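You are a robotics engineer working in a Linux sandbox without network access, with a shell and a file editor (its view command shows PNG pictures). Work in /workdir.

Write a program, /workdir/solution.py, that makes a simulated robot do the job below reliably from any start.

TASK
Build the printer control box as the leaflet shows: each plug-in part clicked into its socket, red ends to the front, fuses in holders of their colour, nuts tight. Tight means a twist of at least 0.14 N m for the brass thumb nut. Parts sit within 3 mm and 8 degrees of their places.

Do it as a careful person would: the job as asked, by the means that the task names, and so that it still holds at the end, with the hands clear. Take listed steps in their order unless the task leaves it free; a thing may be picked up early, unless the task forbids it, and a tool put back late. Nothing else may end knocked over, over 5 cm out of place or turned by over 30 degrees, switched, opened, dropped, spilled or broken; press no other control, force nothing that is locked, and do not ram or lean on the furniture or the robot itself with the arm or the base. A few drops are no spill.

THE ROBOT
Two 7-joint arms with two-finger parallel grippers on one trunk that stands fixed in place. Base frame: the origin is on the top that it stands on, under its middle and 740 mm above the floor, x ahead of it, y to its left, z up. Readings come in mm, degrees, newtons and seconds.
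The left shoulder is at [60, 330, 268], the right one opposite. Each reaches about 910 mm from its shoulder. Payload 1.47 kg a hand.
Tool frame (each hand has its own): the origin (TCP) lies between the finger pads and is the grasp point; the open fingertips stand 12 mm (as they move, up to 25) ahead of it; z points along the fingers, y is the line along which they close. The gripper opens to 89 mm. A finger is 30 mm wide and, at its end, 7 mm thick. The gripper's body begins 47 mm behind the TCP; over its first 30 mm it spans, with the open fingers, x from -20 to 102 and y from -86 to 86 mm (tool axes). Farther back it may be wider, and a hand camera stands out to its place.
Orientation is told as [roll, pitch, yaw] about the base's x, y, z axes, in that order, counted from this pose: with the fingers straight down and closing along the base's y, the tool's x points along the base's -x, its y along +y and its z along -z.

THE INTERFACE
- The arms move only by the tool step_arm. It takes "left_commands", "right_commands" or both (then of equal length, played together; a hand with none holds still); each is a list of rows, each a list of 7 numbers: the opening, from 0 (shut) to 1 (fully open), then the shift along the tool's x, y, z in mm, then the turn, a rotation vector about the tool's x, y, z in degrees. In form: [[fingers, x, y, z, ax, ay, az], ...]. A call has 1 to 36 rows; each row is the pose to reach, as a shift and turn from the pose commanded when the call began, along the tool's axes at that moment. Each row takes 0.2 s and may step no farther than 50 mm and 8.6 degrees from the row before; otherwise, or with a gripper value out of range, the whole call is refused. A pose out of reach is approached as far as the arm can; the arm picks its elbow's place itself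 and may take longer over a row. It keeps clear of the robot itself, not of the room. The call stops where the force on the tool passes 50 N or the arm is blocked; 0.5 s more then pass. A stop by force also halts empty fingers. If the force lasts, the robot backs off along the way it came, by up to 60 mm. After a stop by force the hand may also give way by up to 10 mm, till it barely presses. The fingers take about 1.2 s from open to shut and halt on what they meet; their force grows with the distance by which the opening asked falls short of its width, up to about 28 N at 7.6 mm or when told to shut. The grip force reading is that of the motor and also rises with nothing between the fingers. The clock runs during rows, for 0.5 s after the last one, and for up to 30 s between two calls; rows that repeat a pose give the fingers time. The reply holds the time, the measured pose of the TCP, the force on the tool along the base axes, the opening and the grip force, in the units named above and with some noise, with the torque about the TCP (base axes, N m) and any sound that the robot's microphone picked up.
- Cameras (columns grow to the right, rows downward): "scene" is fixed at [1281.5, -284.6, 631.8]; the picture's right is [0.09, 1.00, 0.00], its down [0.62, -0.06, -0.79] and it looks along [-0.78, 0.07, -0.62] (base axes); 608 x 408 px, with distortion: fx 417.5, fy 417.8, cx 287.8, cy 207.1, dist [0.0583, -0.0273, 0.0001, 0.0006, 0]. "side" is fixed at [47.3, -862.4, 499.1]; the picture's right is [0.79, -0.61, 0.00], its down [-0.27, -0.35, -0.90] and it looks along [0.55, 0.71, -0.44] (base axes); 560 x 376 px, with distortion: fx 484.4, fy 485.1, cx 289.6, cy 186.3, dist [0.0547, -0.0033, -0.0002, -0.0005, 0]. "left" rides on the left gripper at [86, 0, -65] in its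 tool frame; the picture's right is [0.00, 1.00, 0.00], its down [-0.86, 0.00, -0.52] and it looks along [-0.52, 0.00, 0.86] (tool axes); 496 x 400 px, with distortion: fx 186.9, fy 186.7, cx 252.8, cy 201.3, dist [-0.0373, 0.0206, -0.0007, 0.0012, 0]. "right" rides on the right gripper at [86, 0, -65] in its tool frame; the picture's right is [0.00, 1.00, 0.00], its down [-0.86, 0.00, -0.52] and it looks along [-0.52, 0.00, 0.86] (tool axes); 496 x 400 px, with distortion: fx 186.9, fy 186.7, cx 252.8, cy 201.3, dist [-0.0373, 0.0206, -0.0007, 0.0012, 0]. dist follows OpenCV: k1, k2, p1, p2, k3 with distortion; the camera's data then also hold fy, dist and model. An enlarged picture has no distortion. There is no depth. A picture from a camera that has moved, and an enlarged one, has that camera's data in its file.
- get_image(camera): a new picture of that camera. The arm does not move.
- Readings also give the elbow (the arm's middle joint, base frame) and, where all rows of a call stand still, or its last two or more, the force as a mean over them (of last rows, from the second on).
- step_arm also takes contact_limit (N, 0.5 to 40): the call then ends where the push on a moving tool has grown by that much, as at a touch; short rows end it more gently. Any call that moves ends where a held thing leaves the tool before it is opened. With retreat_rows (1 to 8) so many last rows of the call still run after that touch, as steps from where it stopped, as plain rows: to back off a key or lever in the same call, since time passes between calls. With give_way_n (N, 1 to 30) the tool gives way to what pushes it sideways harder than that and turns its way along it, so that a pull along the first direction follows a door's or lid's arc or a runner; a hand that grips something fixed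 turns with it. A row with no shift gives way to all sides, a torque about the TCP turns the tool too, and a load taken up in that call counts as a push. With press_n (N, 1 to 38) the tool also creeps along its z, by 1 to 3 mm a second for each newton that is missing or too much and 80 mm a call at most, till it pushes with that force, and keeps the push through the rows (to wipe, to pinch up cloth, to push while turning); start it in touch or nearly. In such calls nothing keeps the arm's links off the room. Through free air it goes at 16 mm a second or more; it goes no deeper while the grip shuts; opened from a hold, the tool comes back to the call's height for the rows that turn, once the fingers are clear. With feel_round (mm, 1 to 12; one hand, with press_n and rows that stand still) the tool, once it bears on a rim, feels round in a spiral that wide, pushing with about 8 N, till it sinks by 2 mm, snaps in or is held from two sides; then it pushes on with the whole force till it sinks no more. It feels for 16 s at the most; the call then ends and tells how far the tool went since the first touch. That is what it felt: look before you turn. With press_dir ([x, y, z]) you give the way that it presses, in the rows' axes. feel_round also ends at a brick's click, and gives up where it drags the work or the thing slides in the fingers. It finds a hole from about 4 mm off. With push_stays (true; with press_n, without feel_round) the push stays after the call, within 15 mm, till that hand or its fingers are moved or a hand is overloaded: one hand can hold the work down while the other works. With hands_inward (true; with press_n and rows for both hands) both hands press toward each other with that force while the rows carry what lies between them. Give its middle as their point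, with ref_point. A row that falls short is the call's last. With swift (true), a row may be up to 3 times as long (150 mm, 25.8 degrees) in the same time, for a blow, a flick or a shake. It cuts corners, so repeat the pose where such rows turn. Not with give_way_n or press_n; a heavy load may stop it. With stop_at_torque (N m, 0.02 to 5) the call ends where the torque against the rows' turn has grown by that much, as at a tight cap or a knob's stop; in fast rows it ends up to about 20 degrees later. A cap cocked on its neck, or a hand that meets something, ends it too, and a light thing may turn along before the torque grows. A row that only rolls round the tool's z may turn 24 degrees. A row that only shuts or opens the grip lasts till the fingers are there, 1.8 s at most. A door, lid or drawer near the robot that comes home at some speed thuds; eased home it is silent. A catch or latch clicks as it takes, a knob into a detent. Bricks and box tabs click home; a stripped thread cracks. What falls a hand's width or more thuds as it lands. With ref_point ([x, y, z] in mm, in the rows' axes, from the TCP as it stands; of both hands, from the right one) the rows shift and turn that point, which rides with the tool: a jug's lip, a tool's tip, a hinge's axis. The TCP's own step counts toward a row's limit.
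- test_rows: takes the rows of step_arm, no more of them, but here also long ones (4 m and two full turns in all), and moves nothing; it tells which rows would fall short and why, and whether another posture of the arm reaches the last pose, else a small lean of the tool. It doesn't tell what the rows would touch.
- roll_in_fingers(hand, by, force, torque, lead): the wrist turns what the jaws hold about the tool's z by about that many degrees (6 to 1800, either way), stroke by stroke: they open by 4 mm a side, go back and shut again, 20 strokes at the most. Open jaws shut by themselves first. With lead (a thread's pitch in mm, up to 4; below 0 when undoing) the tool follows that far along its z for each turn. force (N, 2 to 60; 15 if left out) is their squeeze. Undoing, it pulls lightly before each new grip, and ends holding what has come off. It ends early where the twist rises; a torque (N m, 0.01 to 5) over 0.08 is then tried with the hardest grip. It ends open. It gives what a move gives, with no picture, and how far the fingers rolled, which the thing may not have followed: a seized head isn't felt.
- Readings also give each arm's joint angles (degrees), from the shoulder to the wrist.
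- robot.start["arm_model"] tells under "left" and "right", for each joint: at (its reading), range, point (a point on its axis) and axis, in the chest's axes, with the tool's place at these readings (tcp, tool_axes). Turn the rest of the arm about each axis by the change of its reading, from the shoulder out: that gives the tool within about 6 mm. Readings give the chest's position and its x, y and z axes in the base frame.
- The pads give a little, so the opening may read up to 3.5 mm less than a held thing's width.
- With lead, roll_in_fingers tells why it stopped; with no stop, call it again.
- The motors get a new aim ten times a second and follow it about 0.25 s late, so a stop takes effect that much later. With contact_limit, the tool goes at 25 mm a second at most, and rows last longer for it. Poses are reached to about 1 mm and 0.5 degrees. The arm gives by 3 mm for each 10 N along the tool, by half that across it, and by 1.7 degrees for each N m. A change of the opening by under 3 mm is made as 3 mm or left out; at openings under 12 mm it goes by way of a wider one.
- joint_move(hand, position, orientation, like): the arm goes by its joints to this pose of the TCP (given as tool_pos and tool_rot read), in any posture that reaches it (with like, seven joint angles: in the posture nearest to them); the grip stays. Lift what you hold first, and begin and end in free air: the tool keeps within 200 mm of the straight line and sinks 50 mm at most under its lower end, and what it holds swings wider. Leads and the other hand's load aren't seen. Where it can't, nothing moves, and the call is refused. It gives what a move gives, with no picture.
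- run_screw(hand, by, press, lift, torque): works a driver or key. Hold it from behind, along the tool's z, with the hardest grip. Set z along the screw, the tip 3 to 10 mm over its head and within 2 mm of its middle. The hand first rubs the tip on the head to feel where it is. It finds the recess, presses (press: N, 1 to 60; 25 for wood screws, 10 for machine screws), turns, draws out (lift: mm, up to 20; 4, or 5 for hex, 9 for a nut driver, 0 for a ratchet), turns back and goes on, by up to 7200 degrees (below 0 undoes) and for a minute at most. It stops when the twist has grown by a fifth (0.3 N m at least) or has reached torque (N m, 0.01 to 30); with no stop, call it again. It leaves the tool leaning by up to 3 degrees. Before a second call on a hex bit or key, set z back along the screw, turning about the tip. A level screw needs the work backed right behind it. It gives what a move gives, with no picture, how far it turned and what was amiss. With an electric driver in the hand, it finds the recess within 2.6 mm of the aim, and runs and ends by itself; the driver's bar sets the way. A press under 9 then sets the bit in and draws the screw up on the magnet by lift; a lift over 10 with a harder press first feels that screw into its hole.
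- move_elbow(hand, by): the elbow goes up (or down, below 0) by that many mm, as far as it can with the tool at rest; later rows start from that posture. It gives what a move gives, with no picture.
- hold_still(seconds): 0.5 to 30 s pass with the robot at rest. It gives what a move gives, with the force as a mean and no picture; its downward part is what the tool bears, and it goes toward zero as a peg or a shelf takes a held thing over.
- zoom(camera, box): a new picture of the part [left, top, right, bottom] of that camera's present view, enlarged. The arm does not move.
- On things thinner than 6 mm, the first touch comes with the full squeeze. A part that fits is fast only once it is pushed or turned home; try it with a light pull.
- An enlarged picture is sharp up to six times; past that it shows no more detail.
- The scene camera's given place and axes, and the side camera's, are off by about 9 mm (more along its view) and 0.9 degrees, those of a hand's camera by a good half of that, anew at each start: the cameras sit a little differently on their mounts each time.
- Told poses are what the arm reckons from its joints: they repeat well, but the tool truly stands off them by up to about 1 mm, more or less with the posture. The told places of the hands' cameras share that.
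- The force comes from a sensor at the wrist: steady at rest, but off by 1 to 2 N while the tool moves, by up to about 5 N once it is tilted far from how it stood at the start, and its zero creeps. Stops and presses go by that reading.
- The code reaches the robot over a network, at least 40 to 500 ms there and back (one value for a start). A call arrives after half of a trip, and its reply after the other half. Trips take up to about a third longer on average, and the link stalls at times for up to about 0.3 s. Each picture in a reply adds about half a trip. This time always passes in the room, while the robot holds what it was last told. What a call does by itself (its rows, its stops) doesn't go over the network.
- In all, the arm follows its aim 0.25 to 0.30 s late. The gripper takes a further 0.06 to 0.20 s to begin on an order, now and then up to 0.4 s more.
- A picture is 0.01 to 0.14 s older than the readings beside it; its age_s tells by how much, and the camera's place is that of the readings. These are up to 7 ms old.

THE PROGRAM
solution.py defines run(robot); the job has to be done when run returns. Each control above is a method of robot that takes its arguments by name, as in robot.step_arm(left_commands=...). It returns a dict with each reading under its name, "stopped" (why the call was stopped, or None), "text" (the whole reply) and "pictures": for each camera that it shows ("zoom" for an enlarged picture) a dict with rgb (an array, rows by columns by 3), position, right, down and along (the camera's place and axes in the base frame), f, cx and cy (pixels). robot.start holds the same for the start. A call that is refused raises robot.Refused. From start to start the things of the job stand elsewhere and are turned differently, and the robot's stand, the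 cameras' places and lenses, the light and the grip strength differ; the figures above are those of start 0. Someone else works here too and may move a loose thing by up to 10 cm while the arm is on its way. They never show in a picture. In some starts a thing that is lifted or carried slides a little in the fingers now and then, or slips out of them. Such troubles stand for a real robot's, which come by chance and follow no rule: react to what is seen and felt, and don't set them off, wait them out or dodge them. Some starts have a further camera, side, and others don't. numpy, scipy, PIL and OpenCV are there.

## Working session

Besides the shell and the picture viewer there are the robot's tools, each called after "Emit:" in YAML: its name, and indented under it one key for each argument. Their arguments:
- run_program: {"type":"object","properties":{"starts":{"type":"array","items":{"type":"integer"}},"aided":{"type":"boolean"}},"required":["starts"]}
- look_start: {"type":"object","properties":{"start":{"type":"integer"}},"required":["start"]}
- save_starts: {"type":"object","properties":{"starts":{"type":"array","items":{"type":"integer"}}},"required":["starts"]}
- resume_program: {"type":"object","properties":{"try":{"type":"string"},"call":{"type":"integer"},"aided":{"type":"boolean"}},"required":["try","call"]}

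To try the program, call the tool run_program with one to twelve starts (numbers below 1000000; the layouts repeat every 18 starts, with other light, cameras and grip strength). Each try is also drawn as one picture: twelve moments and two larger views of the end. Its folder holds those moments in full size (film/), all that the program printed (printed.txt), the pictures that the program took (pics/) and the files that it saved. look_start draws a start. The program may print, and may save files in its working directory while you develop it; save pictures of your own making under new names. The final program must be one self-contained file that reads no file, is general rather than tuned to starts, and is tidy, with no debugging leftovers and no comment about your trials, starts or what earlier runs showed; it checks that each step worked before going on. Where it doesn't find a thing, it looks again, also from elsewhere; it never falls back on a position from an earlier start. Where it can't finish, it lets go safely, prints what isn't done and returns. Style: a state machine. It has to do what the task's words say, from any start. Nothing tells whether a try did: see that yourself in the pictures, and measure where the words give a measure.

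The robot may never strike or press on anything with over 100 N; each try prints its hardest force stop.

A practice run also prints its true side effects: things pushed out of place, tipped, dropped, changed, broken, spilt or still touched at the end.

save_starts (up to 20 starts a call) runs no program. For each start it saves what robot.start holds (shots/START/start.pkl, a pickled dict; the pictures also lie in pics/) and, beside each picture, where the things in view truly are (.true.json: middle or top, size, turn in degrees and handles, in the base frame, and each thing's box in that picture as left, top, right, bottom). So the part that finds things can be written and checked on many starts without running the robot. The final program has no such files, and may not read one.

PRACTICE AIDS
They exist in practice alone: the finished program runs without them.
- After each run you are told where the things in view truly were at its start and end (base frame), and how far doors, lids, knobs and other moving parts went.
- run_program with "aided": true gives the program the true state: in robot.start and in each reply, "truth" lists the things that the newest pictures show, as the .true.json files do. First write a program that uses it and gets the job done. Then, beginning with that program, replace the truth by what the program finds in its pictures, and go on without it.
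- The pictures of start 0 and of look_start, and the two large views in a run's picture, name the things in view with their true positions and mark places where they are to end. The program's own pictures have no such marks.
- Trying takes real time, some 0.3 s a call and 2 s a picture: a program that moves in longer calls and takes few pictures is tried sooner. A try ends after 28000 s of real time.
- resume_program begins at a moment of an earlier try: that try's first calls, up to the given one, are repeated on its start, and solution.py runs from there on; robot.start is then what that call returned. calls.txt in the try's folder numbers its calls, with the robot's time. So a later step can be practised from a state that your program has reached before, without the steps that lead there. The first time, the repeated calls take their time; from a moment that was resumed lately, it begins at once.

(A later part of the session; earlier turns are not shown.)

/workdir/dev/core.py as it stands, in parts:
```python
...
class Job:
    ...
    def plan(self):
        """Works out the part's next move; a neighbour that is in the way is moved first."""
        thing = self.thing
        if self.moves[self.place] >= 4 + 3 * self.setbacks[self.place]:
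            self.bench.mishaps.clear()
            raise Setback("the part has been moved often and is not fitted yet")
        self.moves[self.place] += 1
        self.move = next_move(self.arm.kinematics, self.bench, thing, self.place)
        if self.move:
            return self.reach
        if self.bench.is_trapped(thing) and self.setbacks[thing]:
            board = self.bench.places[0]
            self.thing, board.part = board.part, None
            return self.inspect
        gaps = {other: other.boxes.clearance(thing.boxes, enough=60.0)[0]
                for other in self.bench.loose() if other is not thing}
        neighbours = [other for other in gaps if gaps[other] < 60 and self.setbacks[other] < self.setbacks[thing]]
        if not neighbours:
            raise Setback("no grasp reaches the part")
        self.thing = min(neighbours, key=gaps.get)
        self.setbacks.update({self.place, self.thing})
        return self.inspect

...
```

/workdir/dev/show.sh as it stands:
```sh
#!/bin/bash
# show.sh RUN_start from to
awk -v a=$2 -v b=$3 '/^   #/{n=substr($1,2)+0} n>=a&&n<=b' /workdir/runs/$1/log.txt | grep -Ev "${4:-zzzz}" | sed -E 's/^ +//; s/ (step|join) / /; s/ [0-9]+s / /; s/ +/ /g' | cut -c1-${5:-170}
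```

Emit:
run_program:
  starts: [720,722,727,729,733,736,721,728,730,735,724,732]
  aided: true

```text
start 720: the program ran to its end; ended at 1163 s after 792 calls; force stops 0; side effects: none; picture: runs/035_start720/film.png
truly, at the start (base frame, mm): green mainboard middle [332.0, -96.0, 31.0], turned -2.0 degrees; cable grommet middle [464.0, -117.0, 23.0], turned 2.0 degrees; cable grommet middle [496.0, -316.0, 23.0], turned 134.0 degrees; control box lid middle [782.0, -116.0, 33.0], turned -2.0 degrees; stepper driver middle [198.0, -90.0, 19.0], turned 69.0 degrees; stepper driver middle [262.0, -249.0, 19.0], turned 11.0 degrees; stepper driver middle [260.0, -345.0, 7.0], turned 137.0 degrees; stepper driver middle [562.0, -306.0, 19.0], turned 90.0 degrees; stepper driver middle [390.0, -199.0, 23.0], turned -2.0 degrees; terminal block middle [175.0, -200.0, 18.0], turned -14.0 degrees; terminal block middle [353.0, -320.0, 18.0], turned -44.0 degrees; terminal block middle [360.0, -201.0, 18.0], turned 61.0 degrees; red fuse middle [665.0, -281.0, 22.0], turned -2.0 degrees; yellow fuse middle [715.0, -283.0, 22.0], turned -2.0 degrees; wifi module middle [748.0, -332.0, 20.0], turned 45.0 degrees; blue relay middle [914.0, -277.0, 9.0], turned -97.0 degrees
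truly, at the end (base frame, mm): green mainboard middle [534.0, -209.0, 33.0], turned -2.0 degrees; cable grommet middle [464.0, -117.0, 23.0], turned 2.0 degrees; cable grommet middle [496.0, -316.0, 23.0], turned 134.0 degrees; control box lid middle [534.0, -209.0, 49.0], turned -2.0 degrees; stepper driver middle [198.0, -90.0, 19.0], turned 69.0 degrees; stepper driver middle [263.0, -249.0, 19.0], turned 11.0 degrees; stepper driver middle [260.0, -345.0, 7.0], turned 137.0 degrees; stepper driver middle [562.0, -306.0, 19.0], turned 90.0 degrees; stepper driver middle [390.0, -199.0, 23.0], turned -2.0 degrees; terminal block middle [175.0, -200.0, 18.0], turned -14.0 degrees; terminal block middle [353.0, -320.0, 18.0], turned -44.0 degrees; terminal block middle [360.0, -201.0, 18.0], turned 61.0 degrees; red fuse middle [665.0, -281.0, 22.0], turned -2.0 degrees; yellow fuse middle [715.0, -283.0, 22.0], turned -2.0 degrees; wifi module middle [748.0, -332.0, 20.0], turned 45.0 degrees; blue relay middle [914.0, -277.0, 9.0], turned -97.0 degrees

start 722: the program ran to its end; ended at 1824 s after 1089 calls; force stops 0; side effects: none; picture: runs/035_start722/film.png
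truly, at the start (base frame, mm): green mainboard middle [737.0, 224.0, 23.0], turned -169.0 degrees; cable grommet middle [606.0, 214.0, 15.0], turned 3.0 degrees; cable grommet middle [614.0, 120.0, -2.0], turned -8.0 degrees; control box lid middle [295.0, 138.0, 26.0], turned -169.0 degrees; stepper driver middle [888.0, 353.0, 7.0], turned 16.0 degrees; stepper driver middle [739.0, 323.0, 12.0], turned 126.0 degrees; stepper driver middle [717.0, 438.0, 12.0], turned 42.0 degrees; stepper driver middle [687.0, 336.0, 12.0], turned -117.0 degrees; stepper driver middle [570.0, 380.0, 12.0], turned 86.0 degrees; terminal block middle [848.0, 452.0, 11.0], turned -174.0 degrees; terminal block middle [649.0, 428.0, 11.0], turned 68.0 degrees; terminal block middle [504.0, 380.0, 11.0], turned 144.0 degrees; red fuse middle [371.0, 326.0, 14.0], turned -169.0 degrees; yellow fuse middle [322.0, 316.0, 14.0], turned -169.0 degrees; wifi module middle [177.0, 346.0, 13.0], turned 123.0 degrees; blue relay middle [183.0, 209.0, 12.0], turned -142.0 degrees
truly, at the end (base frame, mm): green mainboard middle [517.0, 288.0, 25.0], turned -169.0 degrees; cable grommet middle [606.0, 214.0, 15.0], turned 3.0 degrees; cable grommet middle [614.0, 120.0, -2.0], turned -8.0 degrees; control box lid middle [517.0, 288.0, 42.0], turned -169.0 degrees; stepper driver middle [889.0, 353.0, 6.0], turned 16.0 degrees; stepper driver middle [739.0, 323.0, 12.0], turned 126.0 degrees; stepper driver middle [717.0, 438.0, 12.0], turned 42.0 degrees; stepper driver middle [687.0, 336.0, 12.0], turned -117.0 degrees; stepper driver middle [570.0, 380.0, 12.0], turned 86.0 degrees; terminal block middle [849.0, 452.0, 11.0], turned -174.0 degrees; terminal block middle [650.0, 428.0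, 11.0], turned 68.0 degrees; terminal block middle [504.0, 380.0, 11.0], turned 144.0 degrees; red fuse middle [371.0, 326.0, 14.0], turned -169.0 degrees; yellow fuse middle [322.0, 316.0, 14.0], turned -169.0 degrees; wifi module middle [177.0, 346.0, 13.0], turned 123.0 degrees; blue relay middle [183.0, 208.0, 12.0], turned -142.0 degrees

start 727: the program ran to its end; ended at 1078 s after 600 calls; force stops 0; side effects: none; picture: runs/035_start727/film.png
truly, at the start (base frame, mm): green mainboard middle [340.0, -152.0, 28.0], turned -13.0 degrees; cable grommet middle [465.0, -149.0, 20.0], turned 178.0 degrees; cable grommet middle [586.0, -151.0, 20.0], turned -133.0 degrees; control box lid middle [854.0, -263.0, 31.0], turned -99.0 degrees; stepper driver middle [244.0, -380.0, 10.0], turned -104.0 degrees; stepper driver middle [129.0, -250.0, 7.0], turned 143.0 degrees; stepper driver middle [236.0, -170.0, 17.0], turned -42.0 degrees; stepper driver middle [365.0, -313.0, 17.0], turned -108.0 degrees; stepper driver middle [405.0, -266.0, 17.0], turned 78.0 degrees; terminal block middle [207.0, -299.0, 15.0], turned 178.0 degrees; terminal block middle [480.0, -416.0, 15.0], turned 170.0 degrees; terminal block middle [378.0, -345.0, 15.0], turned 163.0 degrees; red fuse middle [640.0, -416.0, 12.0], turned -170.0 degrees; yellow fuse middle [679.0, -408.0, 19.0], turned -13.0 degrees; wifi module middle [714.0, -498.0, 9.0], turned -65.0 degrees; blue relay middle [833.0, -492.0, 17.0], turned -56.0 degrees
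truly, at the end (base frame, mm): green mainboard middle [516.0, -302.0, 30.0], turned -13.0 degrees; cable grommet middle [487.0, -137.0, 15.0], turned 7.0 degrees; cable grommet middle [586.0, -151.0, 20.0], turned -133.0 degrees; control box lid middle [515.0, -301.0, 47.0], turned -13.0 degrees; stepper driver middle [244.0, -380.0, 10.0], turned -103.0 degrees; stepper driver middle [129.0, -250.0, 7.0], turned 143.0 degrees; stepper driver middle [236.0, -170.0, 17.0], turned -42.0 degrees; stepper driver middle [365.0, -313.0, 17.0], turned -108.0 degrees; stepper driver middle [405.0, -265.0, 17.0], turned 78.0 degrees; terminal block middle [207.0, -299.0, 15.0], turned 178.0 degrees; terminal block middle [480.0, -416.0, 15.0], turned 170.0 degrees; terminal block middle [378.0, -345.0, 15.0], turned 163.0 degrees; red fuse middle [640.0, -416.0, 12.0], turned -169.0 degrees; yellow fuse middle [679.0, -408.0, 19.0], turned -13.0 degrees; wifi module middle [714.0, -498.0, 9.0], turned -65.0 degrees; blue relay middle [833.0, -492.0, 17.0], turned -56.0 degrees

start 729: the program ran to its end; ended at 1046 s after 722 calls; force stops 0; side effects: none; picture: runs/035_start729/film.png
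truly, at the start (base frame, mm): green mainboard middle [353.0, -97.0, 27.0], turned -4.0 degrees; cable grommet middle [496.0, -132.0, 19.0], turned 21.0 degrees; cable grommet middle [708.0, -148.0, 19.0], turned 13.0 degrees; control box lid middle [878.0, -68.0, 23.0], turned -5.0 degrees; stepper driver middle [217.0, -207.0, 15.0], turned 15.0 degrees; stepper driver middle [250.0, -147.0, 15.0], turned -16.0 degrees; stepper driver middle [251.0, -336.0, 3.0], turned 2.0 degrees; stepper driver middle [390.0, -230.0, 15.0], turned -68.0 degrees; stepper driver middle [427.0, -255.0, 15.0], turned 113.0 degrees; terminal block middle [187.0, -268.0, 14.0], turned -44.0 degrees; terminal block middle [381.0, -368.0, 2.0], turned -111.0 degrees; terminal block middle [439.0, -301.0, 14.0], turned -124.0 degrees; red fuse middle [679.0, -293.0, 18.0], turned -4.0 degrees; yellow fuse middle [729.0, -297.0, 18.0], turned -4.0 degrees; wifi module middle [835.0, -390.0, 4.0], turned 8.0 degrees; blue relay middle [873.0, -396.0, 3.0], turned 60.0 degrees
truly, at the end (base frame, mm): green mainboard middle [550.0, -217.0, 29.0], turned -4.0 degrees; cable grommet middle [496.0, -133.0, 19.0], turned 22.0 degrees; cable grommet middle [708.0, -148.0, 19.0], turned 13.0 degrees; control box lid middle [550.0, -218.0, 45.0], turned -5.0 degrees; stepper driver middle [217.0, -207.0, 15.0], turned 15.0 degrees; stepper driver middle [250.0, -147.0, 15.0], turned -16.0 degrees; stepper driver middle [251.0, -336.0, 3.0], turned 2.0 degrees; stepper driver middle [390.0, -230.0, 15.0], turned -68.0 degrees; stepper driver middle [427.0, -255.0, 15.0], turned 113.0 degrees; terminal block middle [187.0, -268.0, 14.0], turned -44.0 degrees; terminal block middle [381.0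, -368.0, 2.0], turned -111.0 degrees; terminal block middle [439.0, -301.0, 14.0], turned -124.0 degrees; red fuse middle [679.0, -293.0, 18.0], turned -4.0 degrees; yellow fuse middle [729.0, -297.0, 18.0], turned -4.0 degrees; wifi module middle [835.0, -390.0, 4.0], turned 8.0 degrees; blue relay middle [873.0, -396.0, 3.0], turned 60.0 degrees

start 733: the program ran to its end; ended at 1099 s after 756 calls; force stops 0; side effects: none; picture: runs/035_start733/film.png
truly, at the start (base frame, mm): green mainboard middle [739.0, 125.0, 30.0], turned -177.0 degrees; cable grommet middle [557.0, 66.0, 21.0], turned -31.0 degrees; cable grommet middle [389.0, 96.0, 21.0], turned -153.0 degrees; control box lid middle [186.0, 82.0, 26.0], turned -77.0 degrees; stepper driver middle [730.0, 355.0, 18.0], turned 137.0 degrees; stepper driver middle [840.0, 328.0, 18.0], turned 63.0 degrees; stepper driver middle [809.0, 238.0, 18.0], turned -32.0 degrees; stepper driver middle [603.0, 310.0, 18.0], turned 155.0 degrees; stepper driver middle [645.0, 211.0, 18.0], turned 108.0 degrees; terminal block middle [862.0, 279.0, 17.0], turned 151.0 degrees; terminal block middle [653.0, 324.0, 17.0], turned -11.0 degrees; terminal block middle [711.0, 227.0, 17.0], turned 19.0 degrees; red fuse middle [389.0, 274.0, 21.0], turned -177.0 degrees; yellow fuse middle [339.0, 270.0, 21.0], turned -177.0 degrees; wifi module middle [261.0, 284.0, 19.0], turned -37.0 degrees; blue relay middle [205.0, 321.0, 18.0], turned -63.0 degrees
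truly, at the end (base frame, mm): green mainboard middle [529.0, 216.0, 32.0], turned -177.0 degrees; cable grommet middle [557.0, 66.0, 21.0], turned -31.0 degrees; cable grommet middle [389.0, 96.0, 21.0], turned -153.0 degrees; control box lid middle [529.0, 215.0, 48.0], turned 3.0 degrees; stepper driver middle [730.0, 355.0, 18.0], turned 137.0 degrees; stepper driver middle [840.0, 328.0, 18.0], turned 63.0 degrees; stepper driver middle [809.0, 238.0, 18.0], turned -32.0 degrees; stepper driver middle [603.0, 310.0, 18.0], turned 155.0 degrees; stepper driver middle [645.0, 211.0, 18.0], turned 108.0 degrees; terminal block middle [862.0, 279.0, 17.0], turned 151.0 degrees; terminal block middle [653.0, 324.0, 17.0], turned -11.0 degrees; terminal block middle [711.0, 227.0, 17.0], turned 19.0 degrees; red fuse middle [389.0, 273.0, 21.0], turned -177.0 degrees; yellow fuse middle [339.0, 270.0, 21.0], turned -177.0 degrees; wifi module middle [261.0, 284.0, 19.0], turned -37.0 degrees; blue relay middle [205.0, 321.0, 18.0], turned -63.0 degrees

start 736: the program ran to its end; ended at 986 s after 590 calls; force stops 0; side effects: none; picture: runs/035_start736/film.png
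truly, at the start (base frame, mm): green mainboard middle [364.0, -137.0, 30.0], turned -15.0 degrees; cable grommet middle [429.0, -364.0, 22.0], turned 71.0 degrees; cable grommet middle [559.0, -188.0, 22.0], turned -131.0 degrees; control box lid middle [799.0, -253.0, 32.0], turned -15.0 degrees; stepper driver middle [212.0, -306.0, 18.0], turned -75.0 degrees; stepper driver middle [182.0, -191.0, 18.0], turned 1.0 degrees; stepper driver middle [264.0, -235.0, 18.0], turned -78.0 degrees; stepper driver middle [354.0, -238.0, 22.0], turned -15.0 degrees; stepper driver middle [470.0, -363.0, 18.0], turned 161.0 degrees; terminal block middle [150.0, -247.0, 5.0], turned -106.0 degrees; terminal block middle [371.0, -399.0, 7.0], turned 163.0 degrees; terminal block middle [394.0, -320.0, 17.0], turned 54.0 degrees; red fuse middle [624.0, -393.0, 14.0], turned 123.0 degrees; yellow fuse middle [697.0, -402.0, 21.0], turned -15.0 degrees; wifi module middle [801.0, -524.0, 8.0], turned 23.0 degrees; blue relay middle [876.0, -386.0, 19.0], turned 63.0 degrees
truly, at the end (base frame, mm): green mainboard middle [536.0, -291.0, 32.0], turned -15.0 degrees; cable grommet middle [429.0, -364.0, 22.0], turned 71.0 degrees; cable grommet middle [559.0, -188.0, 22.0], turned -131.0 degrees; control box lid middle [537.0, -290.0, 49.0], turned -15.0 degrees; stepper driver middle [212.0, -306.0, 18.0], turned -75.0 degrees; stepper driver middle [182.0, -191.0, 18.0], turned 0.0 degrees; stepper driver middle [264.0, -235.0, 18.0], turned -78.0 degrees; stepper driver middle [354.0, -238.0, 22.0], turned -15.0 degrees; stepper driver middle [470.0, -363.0, 18.0], turned 161.0 degrees; terminal block middle [150.0, -247.0, 5.0], turned -106.0 degrees; terminal block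 middle [371.0, -399.0, 7.0], turned 163.0 degrees; terminal block middle [394.0, -320.0, 17.0], turned 54.0 degrees; red fuse middle [624.0, -393.0, 14.0], turned 123.0 degrees; yellow fuse middle [697.0, -402.0, 21.0], turned -15.0 degrees; wifi module middle [801.0, -524.0, 8.0], turned 23.0 degrees; blue relay middle [876.0, -386.0, 19.0], turned 63.0 degrees

start 721: the program ran to its end; ended at 1552 s after 822 calls; force stops 0; side effects: none; picture: runs/035_start721/film.png
truly, at the start (base frame, mm): green mainboard middle [346.0, -116.0, 23.0], turned -9.0 degrees; cable grommet middle [500.0, -79.0, 15.0], turned 46.0 degrees; cable grommet middle [478.0, -157.0, 15.0], turned -45.0 degrees; control box lid middle [790.0, -185.0, 26.0], turned -9.0 degrees; stepper driver middle [206.0, -291.0, 12.0], turned 141.0 degrees; stepper driver middle [176.0, -181.0, 12.0], turned -94.0 degrees; stepper driver middle [129.0, -215.0, 0.0], turned 81.0 degrees; stepper driver middle [346.0, -217.0, 15.0], turned -9.0 degrees; stepper driver middle [408.0, -234.0, 12.0], turned -31.0 degrees; terminal block middle [204.0, -96.0, 11.0], turned -16.0 degrees; terminal block middle [414.0, -340.0, 11.0], turned -105.0 degrees; terminal block middle [339.0, -316.0, 11.0], turned 163.0 degrees; red fuse middle [577.0, -340.0, 7.0], turned 42.0 degrees; yellow fuse middle [705.0, -344.0, 14.0], turned -9.0 degrees; wifi module middle [856.0, -474.0, 1.0], turned 56.0 degrees; blue relay middle [808.0, -411.0, 12.0], turned -71.0 degrees
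truly, at the end (base frame, mm): green mainboard middle [346.0, -115.0, 23.0], turned -9.0 degrees; cable grommet middle [500.0, -79.0, 15.0], turned 46.0 degrees; cable grommet middle [478.0, -157.0, 15.0], turned -45.0 degrees; control box lid middle [790.0, -185.0, 26.0], turned -9.0 degrees; stepper driver middle [396.0, -95.0, 25.0], turned -9.0 degrees; stepper driver middle [176.0, -181.0, 12.0], turned -93.0 degrees; stepper driver middle [129.0, -215.0, 0.0], turned 81.0 degrees; stepper driver middle [305.0, -81.0, 25.0], turned -9.0 degrees; stepper driver middle [408.0, -234.0, 12.0], turned -31.0 degrees; terminal block middle [204.0, -96.0, 11.0], turned -16.0 degrees; terminal block middle [414.0, -340.0, 11.0], turned -105.0 degrees; terminal block middle [339.0, -316.0, 11.0], turned 163.0 degrees; red fuse middle [577.0, -340.0, 7.0], turned 42.0 degrees; yellow fuse middle [705.0, -344.0, 14.0], turned -9.0 degrees; wifi module middle [610.0, -258.0, 17.0], turned -96.0 degrees; blue relay middle [389.0, -124.0, 25.0], turned 172.0 degrees

start 728: the program ran to its end; ended at 2318 s after 1439 calls; force stops 0; side effects: none; picture: runs/035_start728/film.png
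truly, at the start (base frame, mm): green mainboard middle [765.0, 229.0, 21.0], turned -167.0 degrees; cable grommet middle [599.0, 143.0, 13.0], turned -41.0 degrees; cable grommet middle [514.0, 382.0, 13.0], turned -78.0 degrees; control box lid middle [328.0, 125.0, 24.0], turned -167.0 degrees; stepper driver middle [806.0, 326.0, 10.0], turned 144.0 degrees; stepper driver middle [775.0, 494.0, -2.0], turned -123.0 degrees; stepper driver middle [763.0, 444.0, 10.0], turned -100.0 degrees; stepper driver middle [673.0, 305.0, 10.0], turned -57.0 degrees; stepper driver middle [703.0, 377.0, 10.0], turned 57.0 degrees; terminal block middle [919.0, 355.0, -4.0], turned -43.0 degrees; terminal block middle [700.0, 420.0, 8.0], turned -136.0 degrees; terminal block middle [656.0, 367.0, 8.0], turned 112.0 degrees; red fuse middle [395.0, 316.0, 12.0], turned -167.0 degrees; yellow fuse middle [347.0, 305.0, 12.0], turned -167.0 degrees; wifi module middle [236.0, 299.0, 11.0], turned 36.0 degrees; blue relay middle [147.0, 167.0, -2.0], turned 145.0 degrees
truly, at the end (base frame, mm): green mainboard middle [767.0, 230.0, 21.0], turned -167.0 degrees; cable grommet middle [599.0, 143.0, 13.0], turned -41.0 degrees; cable grommet middle [514.0, 382.0, 13.0], turned -78.0 degrees; control box lid middle [328.0, 125.0, 24.0], turned -167.0 degrees; stepper driver middle [806.0, 326.0, 10.0], turned 144.0 degrees; stepper driver middle [775.0, 494.0, -2.0], turned -123.0 degrees; stepper driver middle [818.0, 215.0, 23.0], turned -167.0 degrees; stepper driver middle [673.0, 305.0, 10.0], turned -57.0 degrees; stepper driver middle [729.0, 194.0, 23.0], turned -166.0 degrees; terminal block middle [919.0, 355.0, -4.0], turned -43.0 degrees; terminal block middle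 [459.0, 288.0, 17.0], turned -167.0 degrees; terminal block middle [801.0, 273.0, 23.0], turned -167.0 degrees; red fuse middle [474.0, 233.0, 9.0], turned 13.0 degrees; yellow fuse middle [713.0, 249.0, 22.0], turned 13.0 degrees; wifi module middle [811.0, 244.0, 21.0], turned -166.0 degrees; blue relay middle [724.0, 223.0, 23.0], turned -167.0 degrees

start 730: the program ran to its end; ended at 2130 s after 1256 calls; force stops 0; side effects: none; picture: runs/035_start730/film.png
truly, at the start (base frame, mm): green mainboard middle [364.0, -83.0, 23.0], turned 1.0 degrees; cable grommet middle [554.0, -96.0, 15.0], turned 170.0 degrees; cable grommet middle [649.0, -279.0, 15.0], turned 117.0 degrees; control box lid middle [898.0, -83.0, 25.0], turned -179.0 degrees; stepper driver middle [253.0, -267.0, 11.0], turned 153.0 degrees; stepper driver middle [315.0, -206.0, 11.0], turned 33.0 degrees; stepper driver middle [360.0, -263.0, 11.0], turned 46.0 degrees; stepper driver middle [381.0, -183.0, 15.0], turned 1.0 degrees; stepper driver middle [437.0, -250.0, 11.0], turned 132.0 degrees; terminal block middle [202.0, -110.0, 10.0], turned -167.0 degrees; terminal block middle [521.0, -304.0, 10.0], turned 147.0 degrees; terminal block middle [406.0, -225.0, 10.0], turned -93.0 degrees; red fuse middle [699.0, -278.0, 7.0], turned 171.0 degrees; yellow fuse middle [756.0, -249.0, 14.0], turned 1.0 degrees; wifi module middle [819.0, -287.0, 13.0], turned -143.0 degrees; blue relay middle [916.0, -282.0, 11.0], turned 5.0 degrees
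truly, at the end (base frame, mm): green mainboard middle [365.0, -83.0, 23.0], turned 1.0 degrees; cable grommet middle [554.0, -96.0, 15.0], turned 170.0 degrees; cable grommet middle [501.0, -44.0, 15.0], turned 140.0 degrees; control box lid middle [899.0, -83.0, 25.0], turned -179.0 degrees; stepper driver middle [253.0, -266.0, 11.0], turned 153.0 degrees; stepper driver middle [315.0, -206.0, 11.0], turned 33.0 degrees; stepper driver middle [360.0, -263.0, 11.0], turned 46.0 degrees; stepper driver middle [319.0, -57.0, 25.0], turned 1.0 degrees; stepper driver middle [411.0, -56.0, 25.0], turned 1.0 degrees; terminal block middle [323.0, -117.0, 24.0], turned 0.0 degrees; terminal block middle [521.0, -304.0, 10.0], turned 147.0 degrees; terminal block middle [347.0, -116.0, 24.0], turned 1.0 degrees; red fuse middle [648.0, -200.0, 16.0], turned 76.0 degrees; yellow fuse middle [647.0, -195.0, 11.0], turned 4.0 degrees; wifi module middle [319.0, -86.0, 23.0], turned 1.0 degrees; blue relay middle [409.0, -85.0, 25.0], turned -179.0 degrees

start 735: the program ran to its end; ended at 1772 s after 1277 calls; force stops 0; side effects: none; picture: runs/035_start735/film.png
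truly, at the start (base frame, mm): green mainboard middle [334.0, -116.0, 24.0], turned -8.0 degrees; cable grommet middle [672.0, -103.0, 16.0], turned -48.0 degrees; cable grommet middle [452.0, -150.0, 16.0], turned -103.0 degrees; control box lid middle [879.0, -168.0, 21.0], turned -92.0 degrees; stepper driver middle [175.0, -288.0, 13.0], turned 37.0 degrees; stepper driver middle [173.0, -138.0, 13.0], turned 41.0 degrees; stepper driver middle [239.0, -359.0, 1.0], turned 118.0 degrees; stepper driver middle [419.0, -326.0, 13.0], turned -152.0 degrees; stepper driver middle [381.0, -224.0, 16.0], turned -8.0 degrees; terminal block middle [292.0, -254.0, 11.0], turned -83.0 degrees; terminal block middle [301.0, -346.0, 11.0], turned -177.0 degrees; terminal block middle [362.0, -292.0, 16.0], turned -8.0 degrees; red fuse middle [647.0, -333.0, 15.0], turned -8.0 degrees; yellow fuse middle [696.0, -340.0, 15.0], turned -8.0 degrees; wifi module middle [822.0, -387.0, 14.0], turned -24.0 degrees; blue relay middle [785.0, -439.0, 1.0], turned 39.0 degrees
truly, at the end (base frame, mm): green mainboard middle [376.0, -130.0, 24.0], turned -8.0 degrees; cable grommet middle [672.0, -103.0, 16.0], turned -48.0 degrees; cable grommet middle [455.0, -149.0, 16.0], turned -107.0 degrees; control box lid middle [879.0, -168.0, 21.0], turned -92.0 degrees; stepper driver middle [175.0, -288.0, 13.0], turned 37.0 degrees; stepper driver middle [173.0, -138.0, 13.0], turned 41.0 degrees; stepper driver middle [239.0, -359.0, 1.0], turned 118.0 degrees; stepper driver middle [425.0, -110.0, 24.0], turned -8.0 degrees; stepper driver middle [334.0, -97.0, 29.0], turned -8.0 degrees; terminal block middle [292.0, -254.0, 11.0], turned -83.0 degrees; terminal block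 middle [301.0, -346.0, 11.0], turned -177.0 degrees; terminal block middle [362.0, -292.0, 16.0], turned -8.0 degrees; red fuse middle [647.0, -333.0, 15.0], turned -8.0 degrees; yellow fuse middle [696.0, -340.0, 15.0], turned -8.0 degrees; wifi module middle [505.0, -106.0, 18.0], turned 99.0 degrees; blue relay middle [419.0, -139.0, 24.0], turned 172.0 degrees

start 724: the program ran to its end; ended at 2473 s after 1249 calls; force stops 0; side effects: none; picture: runs/035_start724/film.png
truly, at the start (base frame, mm): green mainboard middle [349.0, -110.0, 29.0], turned -5.0 degrees; cable grommet middle [518.0, -80.0, 21.0], turned 123.0 degrees; cable grommet middle [552.0, -347.0, 21.0], turned 175.0 degrees; control box lid middle [850.0, -104.0, 32.0], turned -101.0 degrees; stepper driver middle [265.0, -303.0, 18.0], turned -54.0 degrees; stepper driver middle [239.0, -251.0, 18.0], turned -110.0 degrees; stepper driver middle [245.0, -361.0, 6.0], turned 156.0 degrees; stepper driver middle [420.0, -293.0, 18.0], turned -154.0 degrees; stepper driver middle [376.0, -254.0, 18.0], turned -122.0 degrees; terminal block middle [164.0, -232.0, 4.0], turned 163.0 degrees; terminal block middle [341.0, -280.0, 21.0], turned -5.0 degrees; terminal block middle [466.0, -304.0, 16.0], turned 49.0 degrees; red fuse middle [675.0, -306.0, 20.0], turned -5.0 degrees; yellow fuse middle [725.0, -310.0, 20.0], turned -5.0 degrees; wifi module middle [900.0, -255.0, 19.0], turned -80.0 degrees; blue relay middle [850.0, -243.0, 18.0], turned -35.0 degrees
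truly, at the end (base frame, mm): green mainboard middle [546.0, -230.0, 31.0], turned -5.0 degrees; cable grommet middle [624.0, -221.0, 25.0], turned 177.0 degrees; cable grommet middle [552.0, -347.0, 21.0], turned 175.0 degrees; control box lid middle [851.0, -103.0, 32.0], turned -101.0 degrees; stepper driver middle [266.0, -304.0, 18.0], turned -54.0 degrees; stepper driver middle [239.0, -251.0, 18.0], turned -110.0 degrees; stepper driver middle [245.0, -361.0, 6.0], turned 156.0 degrees; stepper driver middle [502.0, -200.0, 33.0], turned -5.0 degrees; stepper driver middle [594.0, -207.0, 33.0], turned -5.0 degrees; terminal block middle [164.0, -232.0, 4.0], turned 163.0 degrees; terminal block middle [500.0, -260.0, 33.0], turned -4.0 degrees; terminal block middle [524.0, -262.0, 33.0], turned -5.0 degrees; red fuse middle [572.0, -264.0, 32.0], turned 175.0 degrees; yellow fuse middle [592.0, -265.0, 32.0], turned 175.0 degrees; wifi module middle [500.0, -230.0, 31.0], turned -5.0 degrees; blue relay middle [589.0, -237.0, 33.0], turned -5.0 degrees

start 732: the simulator could not run this start; take another
```

```bash
cd /workdir && for s in 720 722 727 729 733 736; do echo "## $s"; awk '/^   #/{n=$1} /^[^ =]|^  discover/{print n, $0}' runs/035_start$s/log.txt | tail -n +2 | grep -v "dropped$" | cut -c1-90 | tr '\n' '|'; echo; done
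```

```text
## 720
#61 MODE L|#83 DROP mainboard path (-113.7 58.1 74.9) t0 y5|#106   discover mai(-108 91)0.80|#126 DROP mainboard path (-41.7 33.5 77.3) t11 y-11|#150   discover mai(-34 28)0.71|#170 DROP mainboard path (-34.3 27.9 60.4) t26 y-8|#194   discover mai(-3 6)0.61|#244 DROP lid path (113.4 48.2 74.7) t0 y20|#268   discover lid(111 51)1.00|#289 DROP lid path (102.5 38.0 69.8) t21 y-175|#313   discover lid(103 44)0.80|#334 DROP lid path (92.6 30.9 69.5) t23 y-7|#346   discover lid(95 38)0.83|#374 lid: the part has slipped out of the fingers|#399   discover nothing|#399 lid: no such part is in view|#446   discover nothing|#446 lid: no such part is in view|#536   discover lid(1 -3)0.33|#593 DROP fan path (66.9 -1.1 63.6) t0 y-176|#617   discover fan(-377 -85)0.65|#632 fan: the part is not where it was seen|#651   discover fan(35 -16)0.64|#723 DROP guard path (63.4 4.6 73.6) t0 y97|#747   discover gua(62 6)0.67|#788 The control box is built.|#788 END 1163.3 cpu 595.300422671 MB 506|
## 722
#62 MODE L|#85 DROP mainboard path (-32.6 16.7 74.8) t0 y4|#113   discover mai(-20 13)0.59|#138 DROP mainboard path (-22.1 12.6 53.7) t21 y-4|#150   discover mai(-17 9)0.50|#174 DROP mainboard path (-19.0 10.3 57.7) t21 y-6|#198   discover mai(-16 10)0.46|#253 DROP lid path (124.3 53.5 62.8) t0 y3|#277   discover lid(120 55)1.13|#298 DROP lid path (108.9 41.5 67.6) t23 y172|#322   discover lid(111 49)0.94|#343 DROP lid path (28.0 10.5 72.9) t7 y170|#367   discover lid(21 25)0.73|#422 DROP fan path (47.2 -58.6 73.3) t0 y167|#446   discover fan(48 -110)1.01|#543 guard: the part has turned too far in the fingers|#545 guard: the part has turned too far in the fingers|#570 DROP guard path (79.5 43.5 61.7) t0 y-172|#594   discover gua(134 80)0.92|#902 guard: the part has been moved often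 and is not fitted yet|#992 guard: the part has been moved often and is not fitted yet|#1085 guard: the part has been moved often and is not fitted yet|#1085 GIVEUP guard|#1089 The control box is built.|#1089 END 1824.0 cpu 439.377426433 MB 468|
## 727
#61 MODE L|#84 DROP mainboard path (-91.3 46.7 74.2) t0 y-1|#112   discover mai(-88 81)0.67|#134 DROP mainboard path (-61.6 53.5 69.9) t30 y21|#146   discover mai(-55 63)0.73|#170 DROP mainboard path (-53.4 53.6 64.6) t28 y-12|#193   discover mai(-54 83)0.59|#243 DROP lid path (66.4 24.2 77.6) t0 y7|#272   discover lid(73 40)1.02|#295 DROP lid path (34.2 14.2 79.4) t12 y-161|#319   discover lid(34 34)0.77|#340 DROP lid path (29.6 21.7 74.6) t22 y-4|#352   discover lid(32 32)0.53|#394 fan: the part is not where it was seen|#413   discover fan(29 -90)0.92|#435 DROP fan path (4.9 -15.4 75.4) t0 y160|#447   discover fan(-3 -17)0.90|#529 DROP guard path (71.3 9.2 71.7) t0 y-61|#558   discover gua(72 9)0.96|#600 The control box is built.|#600 END 1077.9 cpu 285.816070147 MB 469|
## 729
#61 MODE L|#83 DROP mainboard path (-78.7 40.3 74.6) t0 y17|#111   discover mai(-101 86)0.69|#132 DROP mainboard path (-88.7 73.1 57.7) t29 y24|#144   discover mai(-88 79)0.64|#164 DROP mainboard path (-71.4 60.9 64.8) t33 y6|#187   discover mai(-62 115)0.73|#241 DROP lid path (31.4 17.2 73.8) t1 y-180|#271   discover lid(34 13)0.66|#295 DROP lid path (32.4 5.8 70.7) t16 y23|#319   discover nothing|#319 lid: no such part is in view|#390   discover lid(30 16)0.82|#415 DROP lid path (28.3 8.5 85.5) t16 y20|#439   discover lid(28 19)0.53|#489 DROP fan path (25.9 -60.6 61.2) t0 y162|#501   discover fan(26 -118)0.87|#630 DROP guard path (-72.1 29.0 74.1) t0 y-151|#677   discover gua(-74 30)0.93|#720 The control box is built.|#720 END 1045.8 cpu 501.410132475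 MB 493|
## 733
#60 MODE L|#82 DROP mainboard path (-21.8 11.2 74.9) t0 y-17|#109   discover mai(-12 10)0.62|#134 DROP mainboard path (-13.5 9.2 54.6) t17 y-9|#146   discover mai(-10 11)0.58|#170 DROP mainboard path (-12.0 9.9 54.4) t17 y17|#194   discover mai(-5 4)0.55|#248 DROP lid path (78.2 25.0 76.2) t2 y-34|#277   discover lid(76 18)1.01|#300 DROP lid path (20.9 3.9 73.1) t3 y180|#324   discover nothing|#324 lid: no such part is in view|#394   discover lid(20 13)0.61|#419 DROP lid path (18.8 5.4 90.1) t16 y-174|#443   discover nothing|#443 lid: no such part is in view|#487   discover lid(19 9)0.92|#541 DROP fan path (10.2 -34.2 71.8) t0 y164|#565   discover fan(38 -122)0.96|#694 DROP guard path (33.2 19.0 83.9) t0 y102|#721   discover gua(34 20)0.90|#756 The control box is built.|#756 END 1099.1 cpu 673.639985748 MB 495|
## 736
#61 MODE L|#84 DROP mainboard path (-34.1 17.4 74.8) t0 y19|#112   discover mai(-3 -1)0.66|#134 DROP mainboard path (-2.5 -0.6 61.0) t0 y49|#146   discover mai(-3 -1)0.52|#167 DROP mainboard path (-2.3 -0.6 61.4) t1 y49|#191   discover mai(-2 -1)0.56|#241 DROP lid path (51.5 21.6 77.7) t0 y-178|#265   discover lid(62 44)1.03|#286 DROP lid path (50.3 27.6 72.1) t20 y-175|#310   discover lid(51 39)0.83|#331 DROP lid path (45.9 27.2 73.0) t23 y168|#343   discover lid(55 37)0.91|#392 DROP fan path (92.1 -0.1 75.0) t0 y-68|#416   discover fan(159 3)1.22|#525 DROP guard path (17.7 -0.6 84.0) t0 y-15|#555   discover gua(32 -6)0.64|#590 The control box is built.|#590 END 985.5 cpu 272.213785801 MB 467|
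```

```bash
cd /workdir && for s in 721 728 730 735 724; do echo "## $s"; awk '/^   #/{n=$1} /^[^ =]|^  discover|-> \(-205/{print n, $0}' runs/035_start$s/log.txt | tail -n +2 | grep -v "dropped$" | sed 's/ t[0-9]* y.*//; s/no grasp reaches the part/NOGRASP/; s/the part //; s/  */ /g' | cut -c1-70 | tr '\n' '|'; echo; done
```

```text
## 721
#61 MODE S|#114 DROP driver 1 box (51.7 -12.2 61.6)|#154 discover dri(52 -12)0.75|#256 DROP driver 5 box (-38.6 27.5 52.3)|#268 discover dri(-15 21)0.91|#381 DROP relay gap (78.0 -1.4 62.0)|#405 discover rel(33 10)0.76|#584 DROP wifi gap (78.0 19.7 62.0)|#608 discover wif(78 4)0.84|#616 wifi: NOGRASP|#628 plan w12 open22 0/0 c1.1 -> (-205.0 105.0 8.0)|#683 mainboard: NOGRASP|#715 mainboard: NOGRASP|#750 mainboard: NOGRASP|#782 mainboard: NOGRASP|#817 mainboard: NOGRASP|#817 GIVEUP mainboard|#820 Not done: mainboard, wifi, terminal 1, terminal 2, yellow fuse, r|#820 END 1551.7 cpu 488.945332395 MB 389|
## 728
#60 MODE S|#140 DROP driver 1 box (-3.3 35.4 44.2)|#166 discover dri(-8 43)0.64|#273 DROP driver 5 lid (189.5 107.4 46.8)|#298 discover dri(-264 -137)0.65|#311 driver 5: is not where it was seen|#331 discover dri(-5 10)0.67|#343 driver 5: is not where it was seen|#351 discover dri(185 102)0.61|#423 DROP wifi box (7.7 -8.1 46.9)|#451 discover wif(65 -18)0.72|#525 DROP relay box (69.9 -28.1 76.9)|#553 discover rel(24 10)0.70|#749 DROP terminal 1 box (-38.8 18.7 57.5)|#776 discover ter(3 17)0.87|#878 DROP terminal 2 gap (78.0 -21.4 71.8)|#908 discover ter(77 -21)0.49|#921 terminal 2: NOGRASP|#929 terminal 2: is not where it was seen|#949 discover ter(78 -20)0.30|#961 terminal 2: NOGRASP|#973 plan w12 open22 0/0 c0.9 -> (-205.0 105.0 8.0)|#1011 mainboard: the fingers shut on nothing|#1022 discover ter(-207 71)0.65|#1070 terminal 2: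 is not where it was seen|#1090 discover ter(-17 -38)0.65|#1102 terminal 2: is not where it was seen|#1102 GIVEUP terminal 2|#1119 DROP yellow fuse box (14.1 -35.7 58.8)|#1143 discover yel(22 -82)0.79|#1198 DROP red fuse gap (78.0 12.7 61.8)|#1222 discover red(77 35)0.69|#1230 red fuse: NOGRASP|#1242 plan w12 open22 0/0 c1.1 -> (-205.0 105.0 8.0)|#1324 mainboard: NOGRASP|#1362 mainboard: NOGRASP|#1396 mainboard: NOGRASP|#1434 mainboard: NOGRASP|#1434 GIVEUP mainboard|#1437 Not done: mainboard, red fuse, grommet 1.|#1437 END 2317.5 cpu 680.536912417 MB 442|
## 730
#62 MODE S|#115 DROP driver 1 gap (-78.0 -21.6 61.6)|#144 discover dri(-76 -20)0.68|#187 driver 5: is not where it was seen|#195 discover dri(-84 -100)0.95|#267 DROP driver 5 box (28.4 -36.2 45.3)|#291 discover dri(34 -83)0.90|#407 DROP wifi box (3.5 -21.2 46.9)|#419 discover wif(6 23)0.65|#486 DROP relay box (19.1 -0.9 52.3)|#510 discover rel(56 8)0.69|#524 relay: the fingers met something 15 mm above their grasp|#621 wifi: is not where it was seen|#629 discover wif(-16 -34)0.71|#706 DROP terminal 1 box (-8.7 19.2 53.4)|#732 discover ter(-7 13)0.82|#750 terminal 1: the fingers shut on nothing|#760 discover ter(-7 12)0.66|#776 terminal 1: the fingers shut on nothing|#798 discover ter(10 12)0.79|#920 DROP terminal 2 box (-16.2 29.9 57.7)|#944 discover ter(-23 29)0.66|#994 DROP yellow fuse gap (78.0 -1.6 62.0)|#1022 discover yel(78 -10)0.54|#1103 DROP red fuse box (44.8 -10.7 50.9)|#1127 discover red(76 -16)0.81|#1135 red fuse: NOGRASP|#1143 plan w12 open22 0/0 c1.0 -> (-205.0 105.0 8.0)|#1170 mainboard: is not where it was seen|#1190 discover yel(-160 75)0.53|#1226 mainboard: NOGRASP|#1231 mainboard: NOGRASP|#1236 mainboard: NOGRASP|#1240 mainboard: NOGRASP|#1244 mainboard: NOGRASP|#1248 mainboard: NOGRASP|#1252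 mainboard: NOGRASP|#1252 GIVEUP mainboard|#1255 Not done: mainboard, yellow fuse, red fuse, grommet 1.|#1255 END 2129.9 cpu 487.589965417 MB 396|
## 735
#62 MODE S|#114 DROP driver 1 box (-53.5 11.3 61.6)|#138 discover dri(-35 114)0.75|#282 DROP driver 5 box (-39.6 -6.1 36.5)|#306 discover dri(-25 13)0.72|#347 driver 5: the arm did not get there: stopped (right hand): the he|#365 discover dri(-8 126)0.84|#494 DROP wifi gap (-78.0 -16.0 61.8)|#506 discover wif(-74 -29)0.67|#577 DROP relay box (-5.9 -33.3 45.2)|#606 discover rel(-7 -32)0.78|#642 wifi: NOGRASP|#654 plan w12 open22 5/5 c1.2 -> (-205.0 105.0 8.0)|#719 mainboard: the arm did not get there: stopped (right hand): the h|#740 discover nothing|#740 mainboard: no such part is in view|#823 discover nothing|#823 mainboard: no such part is in view|#873 discover nothing|#873 mainboard: no such part is in view|#962 discover nothing|#962 mainboard: no such part is in view|#1038 discover nothing|#1038 mainboard: no such part is in view|#1124 discover nothing|#1124 mainboard: no such part is in view|#1174 discover nothing|#1174 mainboard: no such part is in view|#1263 discover nothing|#1263 mainboard: no such part is in view|#1263 GIVEUP mainboard|#1274 Not done: mainboard, wifi, terminal 1, terminal 2, yellow fuse, |#1274 END 1772.1 cpu 580.864439751 MB 502|
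## 724
#61 MODE G|#142 DROP driver 1 gap (78.0 -4.4 61.6)|#166 discover dri(76 -5)0.64|#174 driver 1: NOGRASP|#182 plan w12 open22 0/0 c1.0 -> (-205.0 105.0 8.0)|#403 DROP driver 5 gap (78.0 16.2 61.7)|#415 discover dri(15 104)0.91|#720 DROP yellow fuse gap (78.0 -21.7 77.1)|#748 discover yel(73 115)0.50|#770 DROP red fuse gap (-78.0 12.8 67.1)|#794 discover red(-77 12)0.71|#802 red fuse: NOGRASP|#814 plan w12 open22 0/0 c1.3 -> (-205.0 105.0 8.0)|#866 mainboard: has been moved often and is not fitted yet|#1095 DROP grommet 1 gap (78.0 16.3 59.1)|#1127 discover gro(232 -181)0.72|#1143 grommet 1: is not where it was seen|#1149 discover gro(367 191)0.65|#1163 grommet 1: is not where it was seen|#1177 discover gro(26 11)0.72|#1189 grommet 1: is not where it was seen|#1197 discover gro(-269 -137)0.66|#1209 grommet 1: is not where it was seen|#1229 discover gro(199 -163)0.62|#1241 grommet 1: is not where it was seen|#1241 GIVEUP grommet 1|#1245 The control box is built.|#1245 END 2473.2 cpu 537.818158316 MB 441|
```

```bash
cd /workdir && dev/show.sh 035_start722 500 920 "^   #|pic|refind|study" 110 | head -60; echo; dev/show.sh 035_start720 346 380 "pic" 150 | tail -28
```

```text
inspect 1.17 (188.7 139.9 -0.0) t0 y-51
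plan w40 open50 0/0 c1.6 -> fan
insert True calls 5 off(-0.5 0.4 1.0)
== guard call 529 t 837 cpu 286
inspect 0.91 (242.0 -33.6 0.5) t0 y115
plan w47 open57 30/30 c5.1 -> (192.1 132.1 0.0) t0 y-111
guard: the part has turned too far in the fingers
guard: the part has turned too far in the fingers
inspect 0.98 (240.3 130.3 -0.0) t0 y129
plan w47 open57 0/0 c2.6 -> guard
DROP guard path (79.5 43.5 61.7) t0 y-172
guard: dropped
discover gua(134 80)0.92
== guard call 599 t 914 cpu 298
inspect 0.76 (134.1 80.4 9.3) t180 y-52
plan w47 open53 35/55 c11.6 -> (238.6 129.3 23.5) t90 y129
inspect 0.90 (254.3 141.7 9.0) t180 y-51
plan w47 open57 40/50 c8.2 -> (238.6 129.3 23.5) t90 y-51
inspect 0.89 (256.5 144.0 9.0) t180 y129
plan w47 open57 40/50 c8.2 -> (238.6 129.3 23.5) t90 y129
inspect 0.90 (256.2 143.1 9.0) t180 y-51
plan w47 open57 40/50 c8.2 -> (238.6 129.3 23.5) t90 y-51
inspect 0.89 (256.3 143.6 9.0) t180 y129
plan w47 open57 40/50 c8.2 -> (238.6 129.3 23.5) t90 y129
inspect 0.90 (256.2 143.9 9.0) t180 y129
plan w47 open57 40/50 c8.2 -> (238.6 129.3 23.5) t90 y129
inspect 0.90 (256.7 143.5 9.0) t180 y129
plan w47 open57 40/50 c8.2 -> (238.6 129.3 23.5) t90 y129
inspect 0.80 (256.2 142.8 9.0) t180 y-51
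plan w47 open57 40/50 c8.2 -> (238.6 129.3 23.5) t90 y-51
inspect 0.92 (256.7 143.5 9.0) t180 y-141
plan w47 open57 40/50 c8.2 -> (238.6 129.3 23.5) t90 y129
inspect 0.93 (256.4 143.1 9.0) t180 y-141
plan w47 open57 40/50 c8.2 -> (238.6 129.3 23.5) t90 y129
inspect 0.90 (256.6 143.6 9.0) t180 y-51
plan w47 open57 40/50 c8.2 -> (238.6 129.3 23.5) t90 y-51
inspect 0.90 (255.7 143.4 9.0) t180 y129
guard: the part has been moved often and is not fitted yet
== guard call 903 t 1466 cpu 377
inspect 0.78 (255.6 143.4 9.0) t180 y-51
plan w47 open57 40/50 c7.9 -> (188.6 129.3 23.5) t90 y-51

#352 travel/swing_to (84.9 70.3 151.3) F(0.4 -0.1 -0.2) w88.8 
#354 travel/swing_to (113.4 9.1 151.2) F(0.2 0.1 -0.3) w88.8 
inspect 1.03 (93.7 28.8 25.6) t25 y171 err(-0.2 -1.6 2.4) tt25
plan w47 open57 25/0 c1.5 -> lid
#356 reach/set_opening (113.3 9.1 151.2) F(0.2 0.0 -0.2) w56.8 
#357 travel/swing_to (97.9 52.9 110.4) F(0.3 -0.1 -0.2) w56.8 
refind True 0.82 d(0.6 -1.3 0.5)(0.2 -0.3 -0.0) (93.4 30.2 25.6) t25 y171 err(-0.4 -0.1 2.3) tt25
#359 grip/approach c3.5 (97.4 54.5 106.3) F(0.4 -0.2 -0.2) w56.8 
#360 grip/approach c3.5 (98.5 54.5 80.4) F(0.3 0.0 -0.1) w56.8 
#361 grip/approach c3.5 (98.2 54.4 77.8) F(0.2 0.1 -0.2) w56.8 
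#362 grip/set_opening (98.2 54.5 77.8) F(-0.3 -0.1 0.1) w46.8 
#363 grip/lift (97.6 54.8 83.6) F(0.5 -0.1 -1.0) w46.8 
#364 grip/lift (97.7 54.7 115.4) F(0.4 0.0 -0.9) w46.8 
study_hold 0.46 d(tool)(-0.5 0.4 1.2)(-0.1 -0.5 0.1) w46.8 err(0.9 -1.1 1.9) tt25
#366 carry/travel (97.4 54.0 140.0) F(0.2 -0.4 -1.5) w46.8 
#367 travel/swing_to (1.6 0.3 142.5) F(0.4 0.0 -1.0) w46.8 
#368 carry/travel c8 (1.7 0.0 117.1) F(0.3 0.0 -0.8) w46.8 
study_hold 0.49 d(tool)(0.1 0.0 0.0)(-0.1 0.1 0.0) w46.8 err(-0.2 -0.3 1.6) tt0
refind_host 0.61 d(-0.2 0.3 -0.0)(-0.0 -0.0 -0.0) (1.8 0.1 -0.0) t0 y-0 err(0.6 0.2 -47.3) tt1
#371 insert/approach c3.5 (1.4 -0.1 111.2) F(0.4 -0.1 -1.0) w46.8 
#372 insert/approach c3.5 (1.2 0.6 106.6) F(0.3 0.0 -1.1) w46.8 
#373 insert/approach c3.5 (1.4 0.6 102.3) F(0.3 0.0 -0.3) w34.1 stopped in row 5 (right hand): the held thing left the tool; the commanded pose is now
#374 insert/press p2.2 (1.2 0.1 80.3) F(0.3 0.1 -0.3) w0.0 
lid: the part has slipped out of the fingers
#375 let_go/set_opening (1.2 0.2 80.3) F(0.3 -0.1 -0.3) w12.0 
#376 recover/rise (1.4 0.3 111.9) F(0.2 -0.1 -0.5) w12.0 
#377 travel/swing_to (-32.5 -29.6 159.9) F(0.5 0.1 -0.5) w12.0 
#378 go_to_any/set_opening (-32.5 -29.7 159.7) F(0.4 0.0 -0.5) w88.8 
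```

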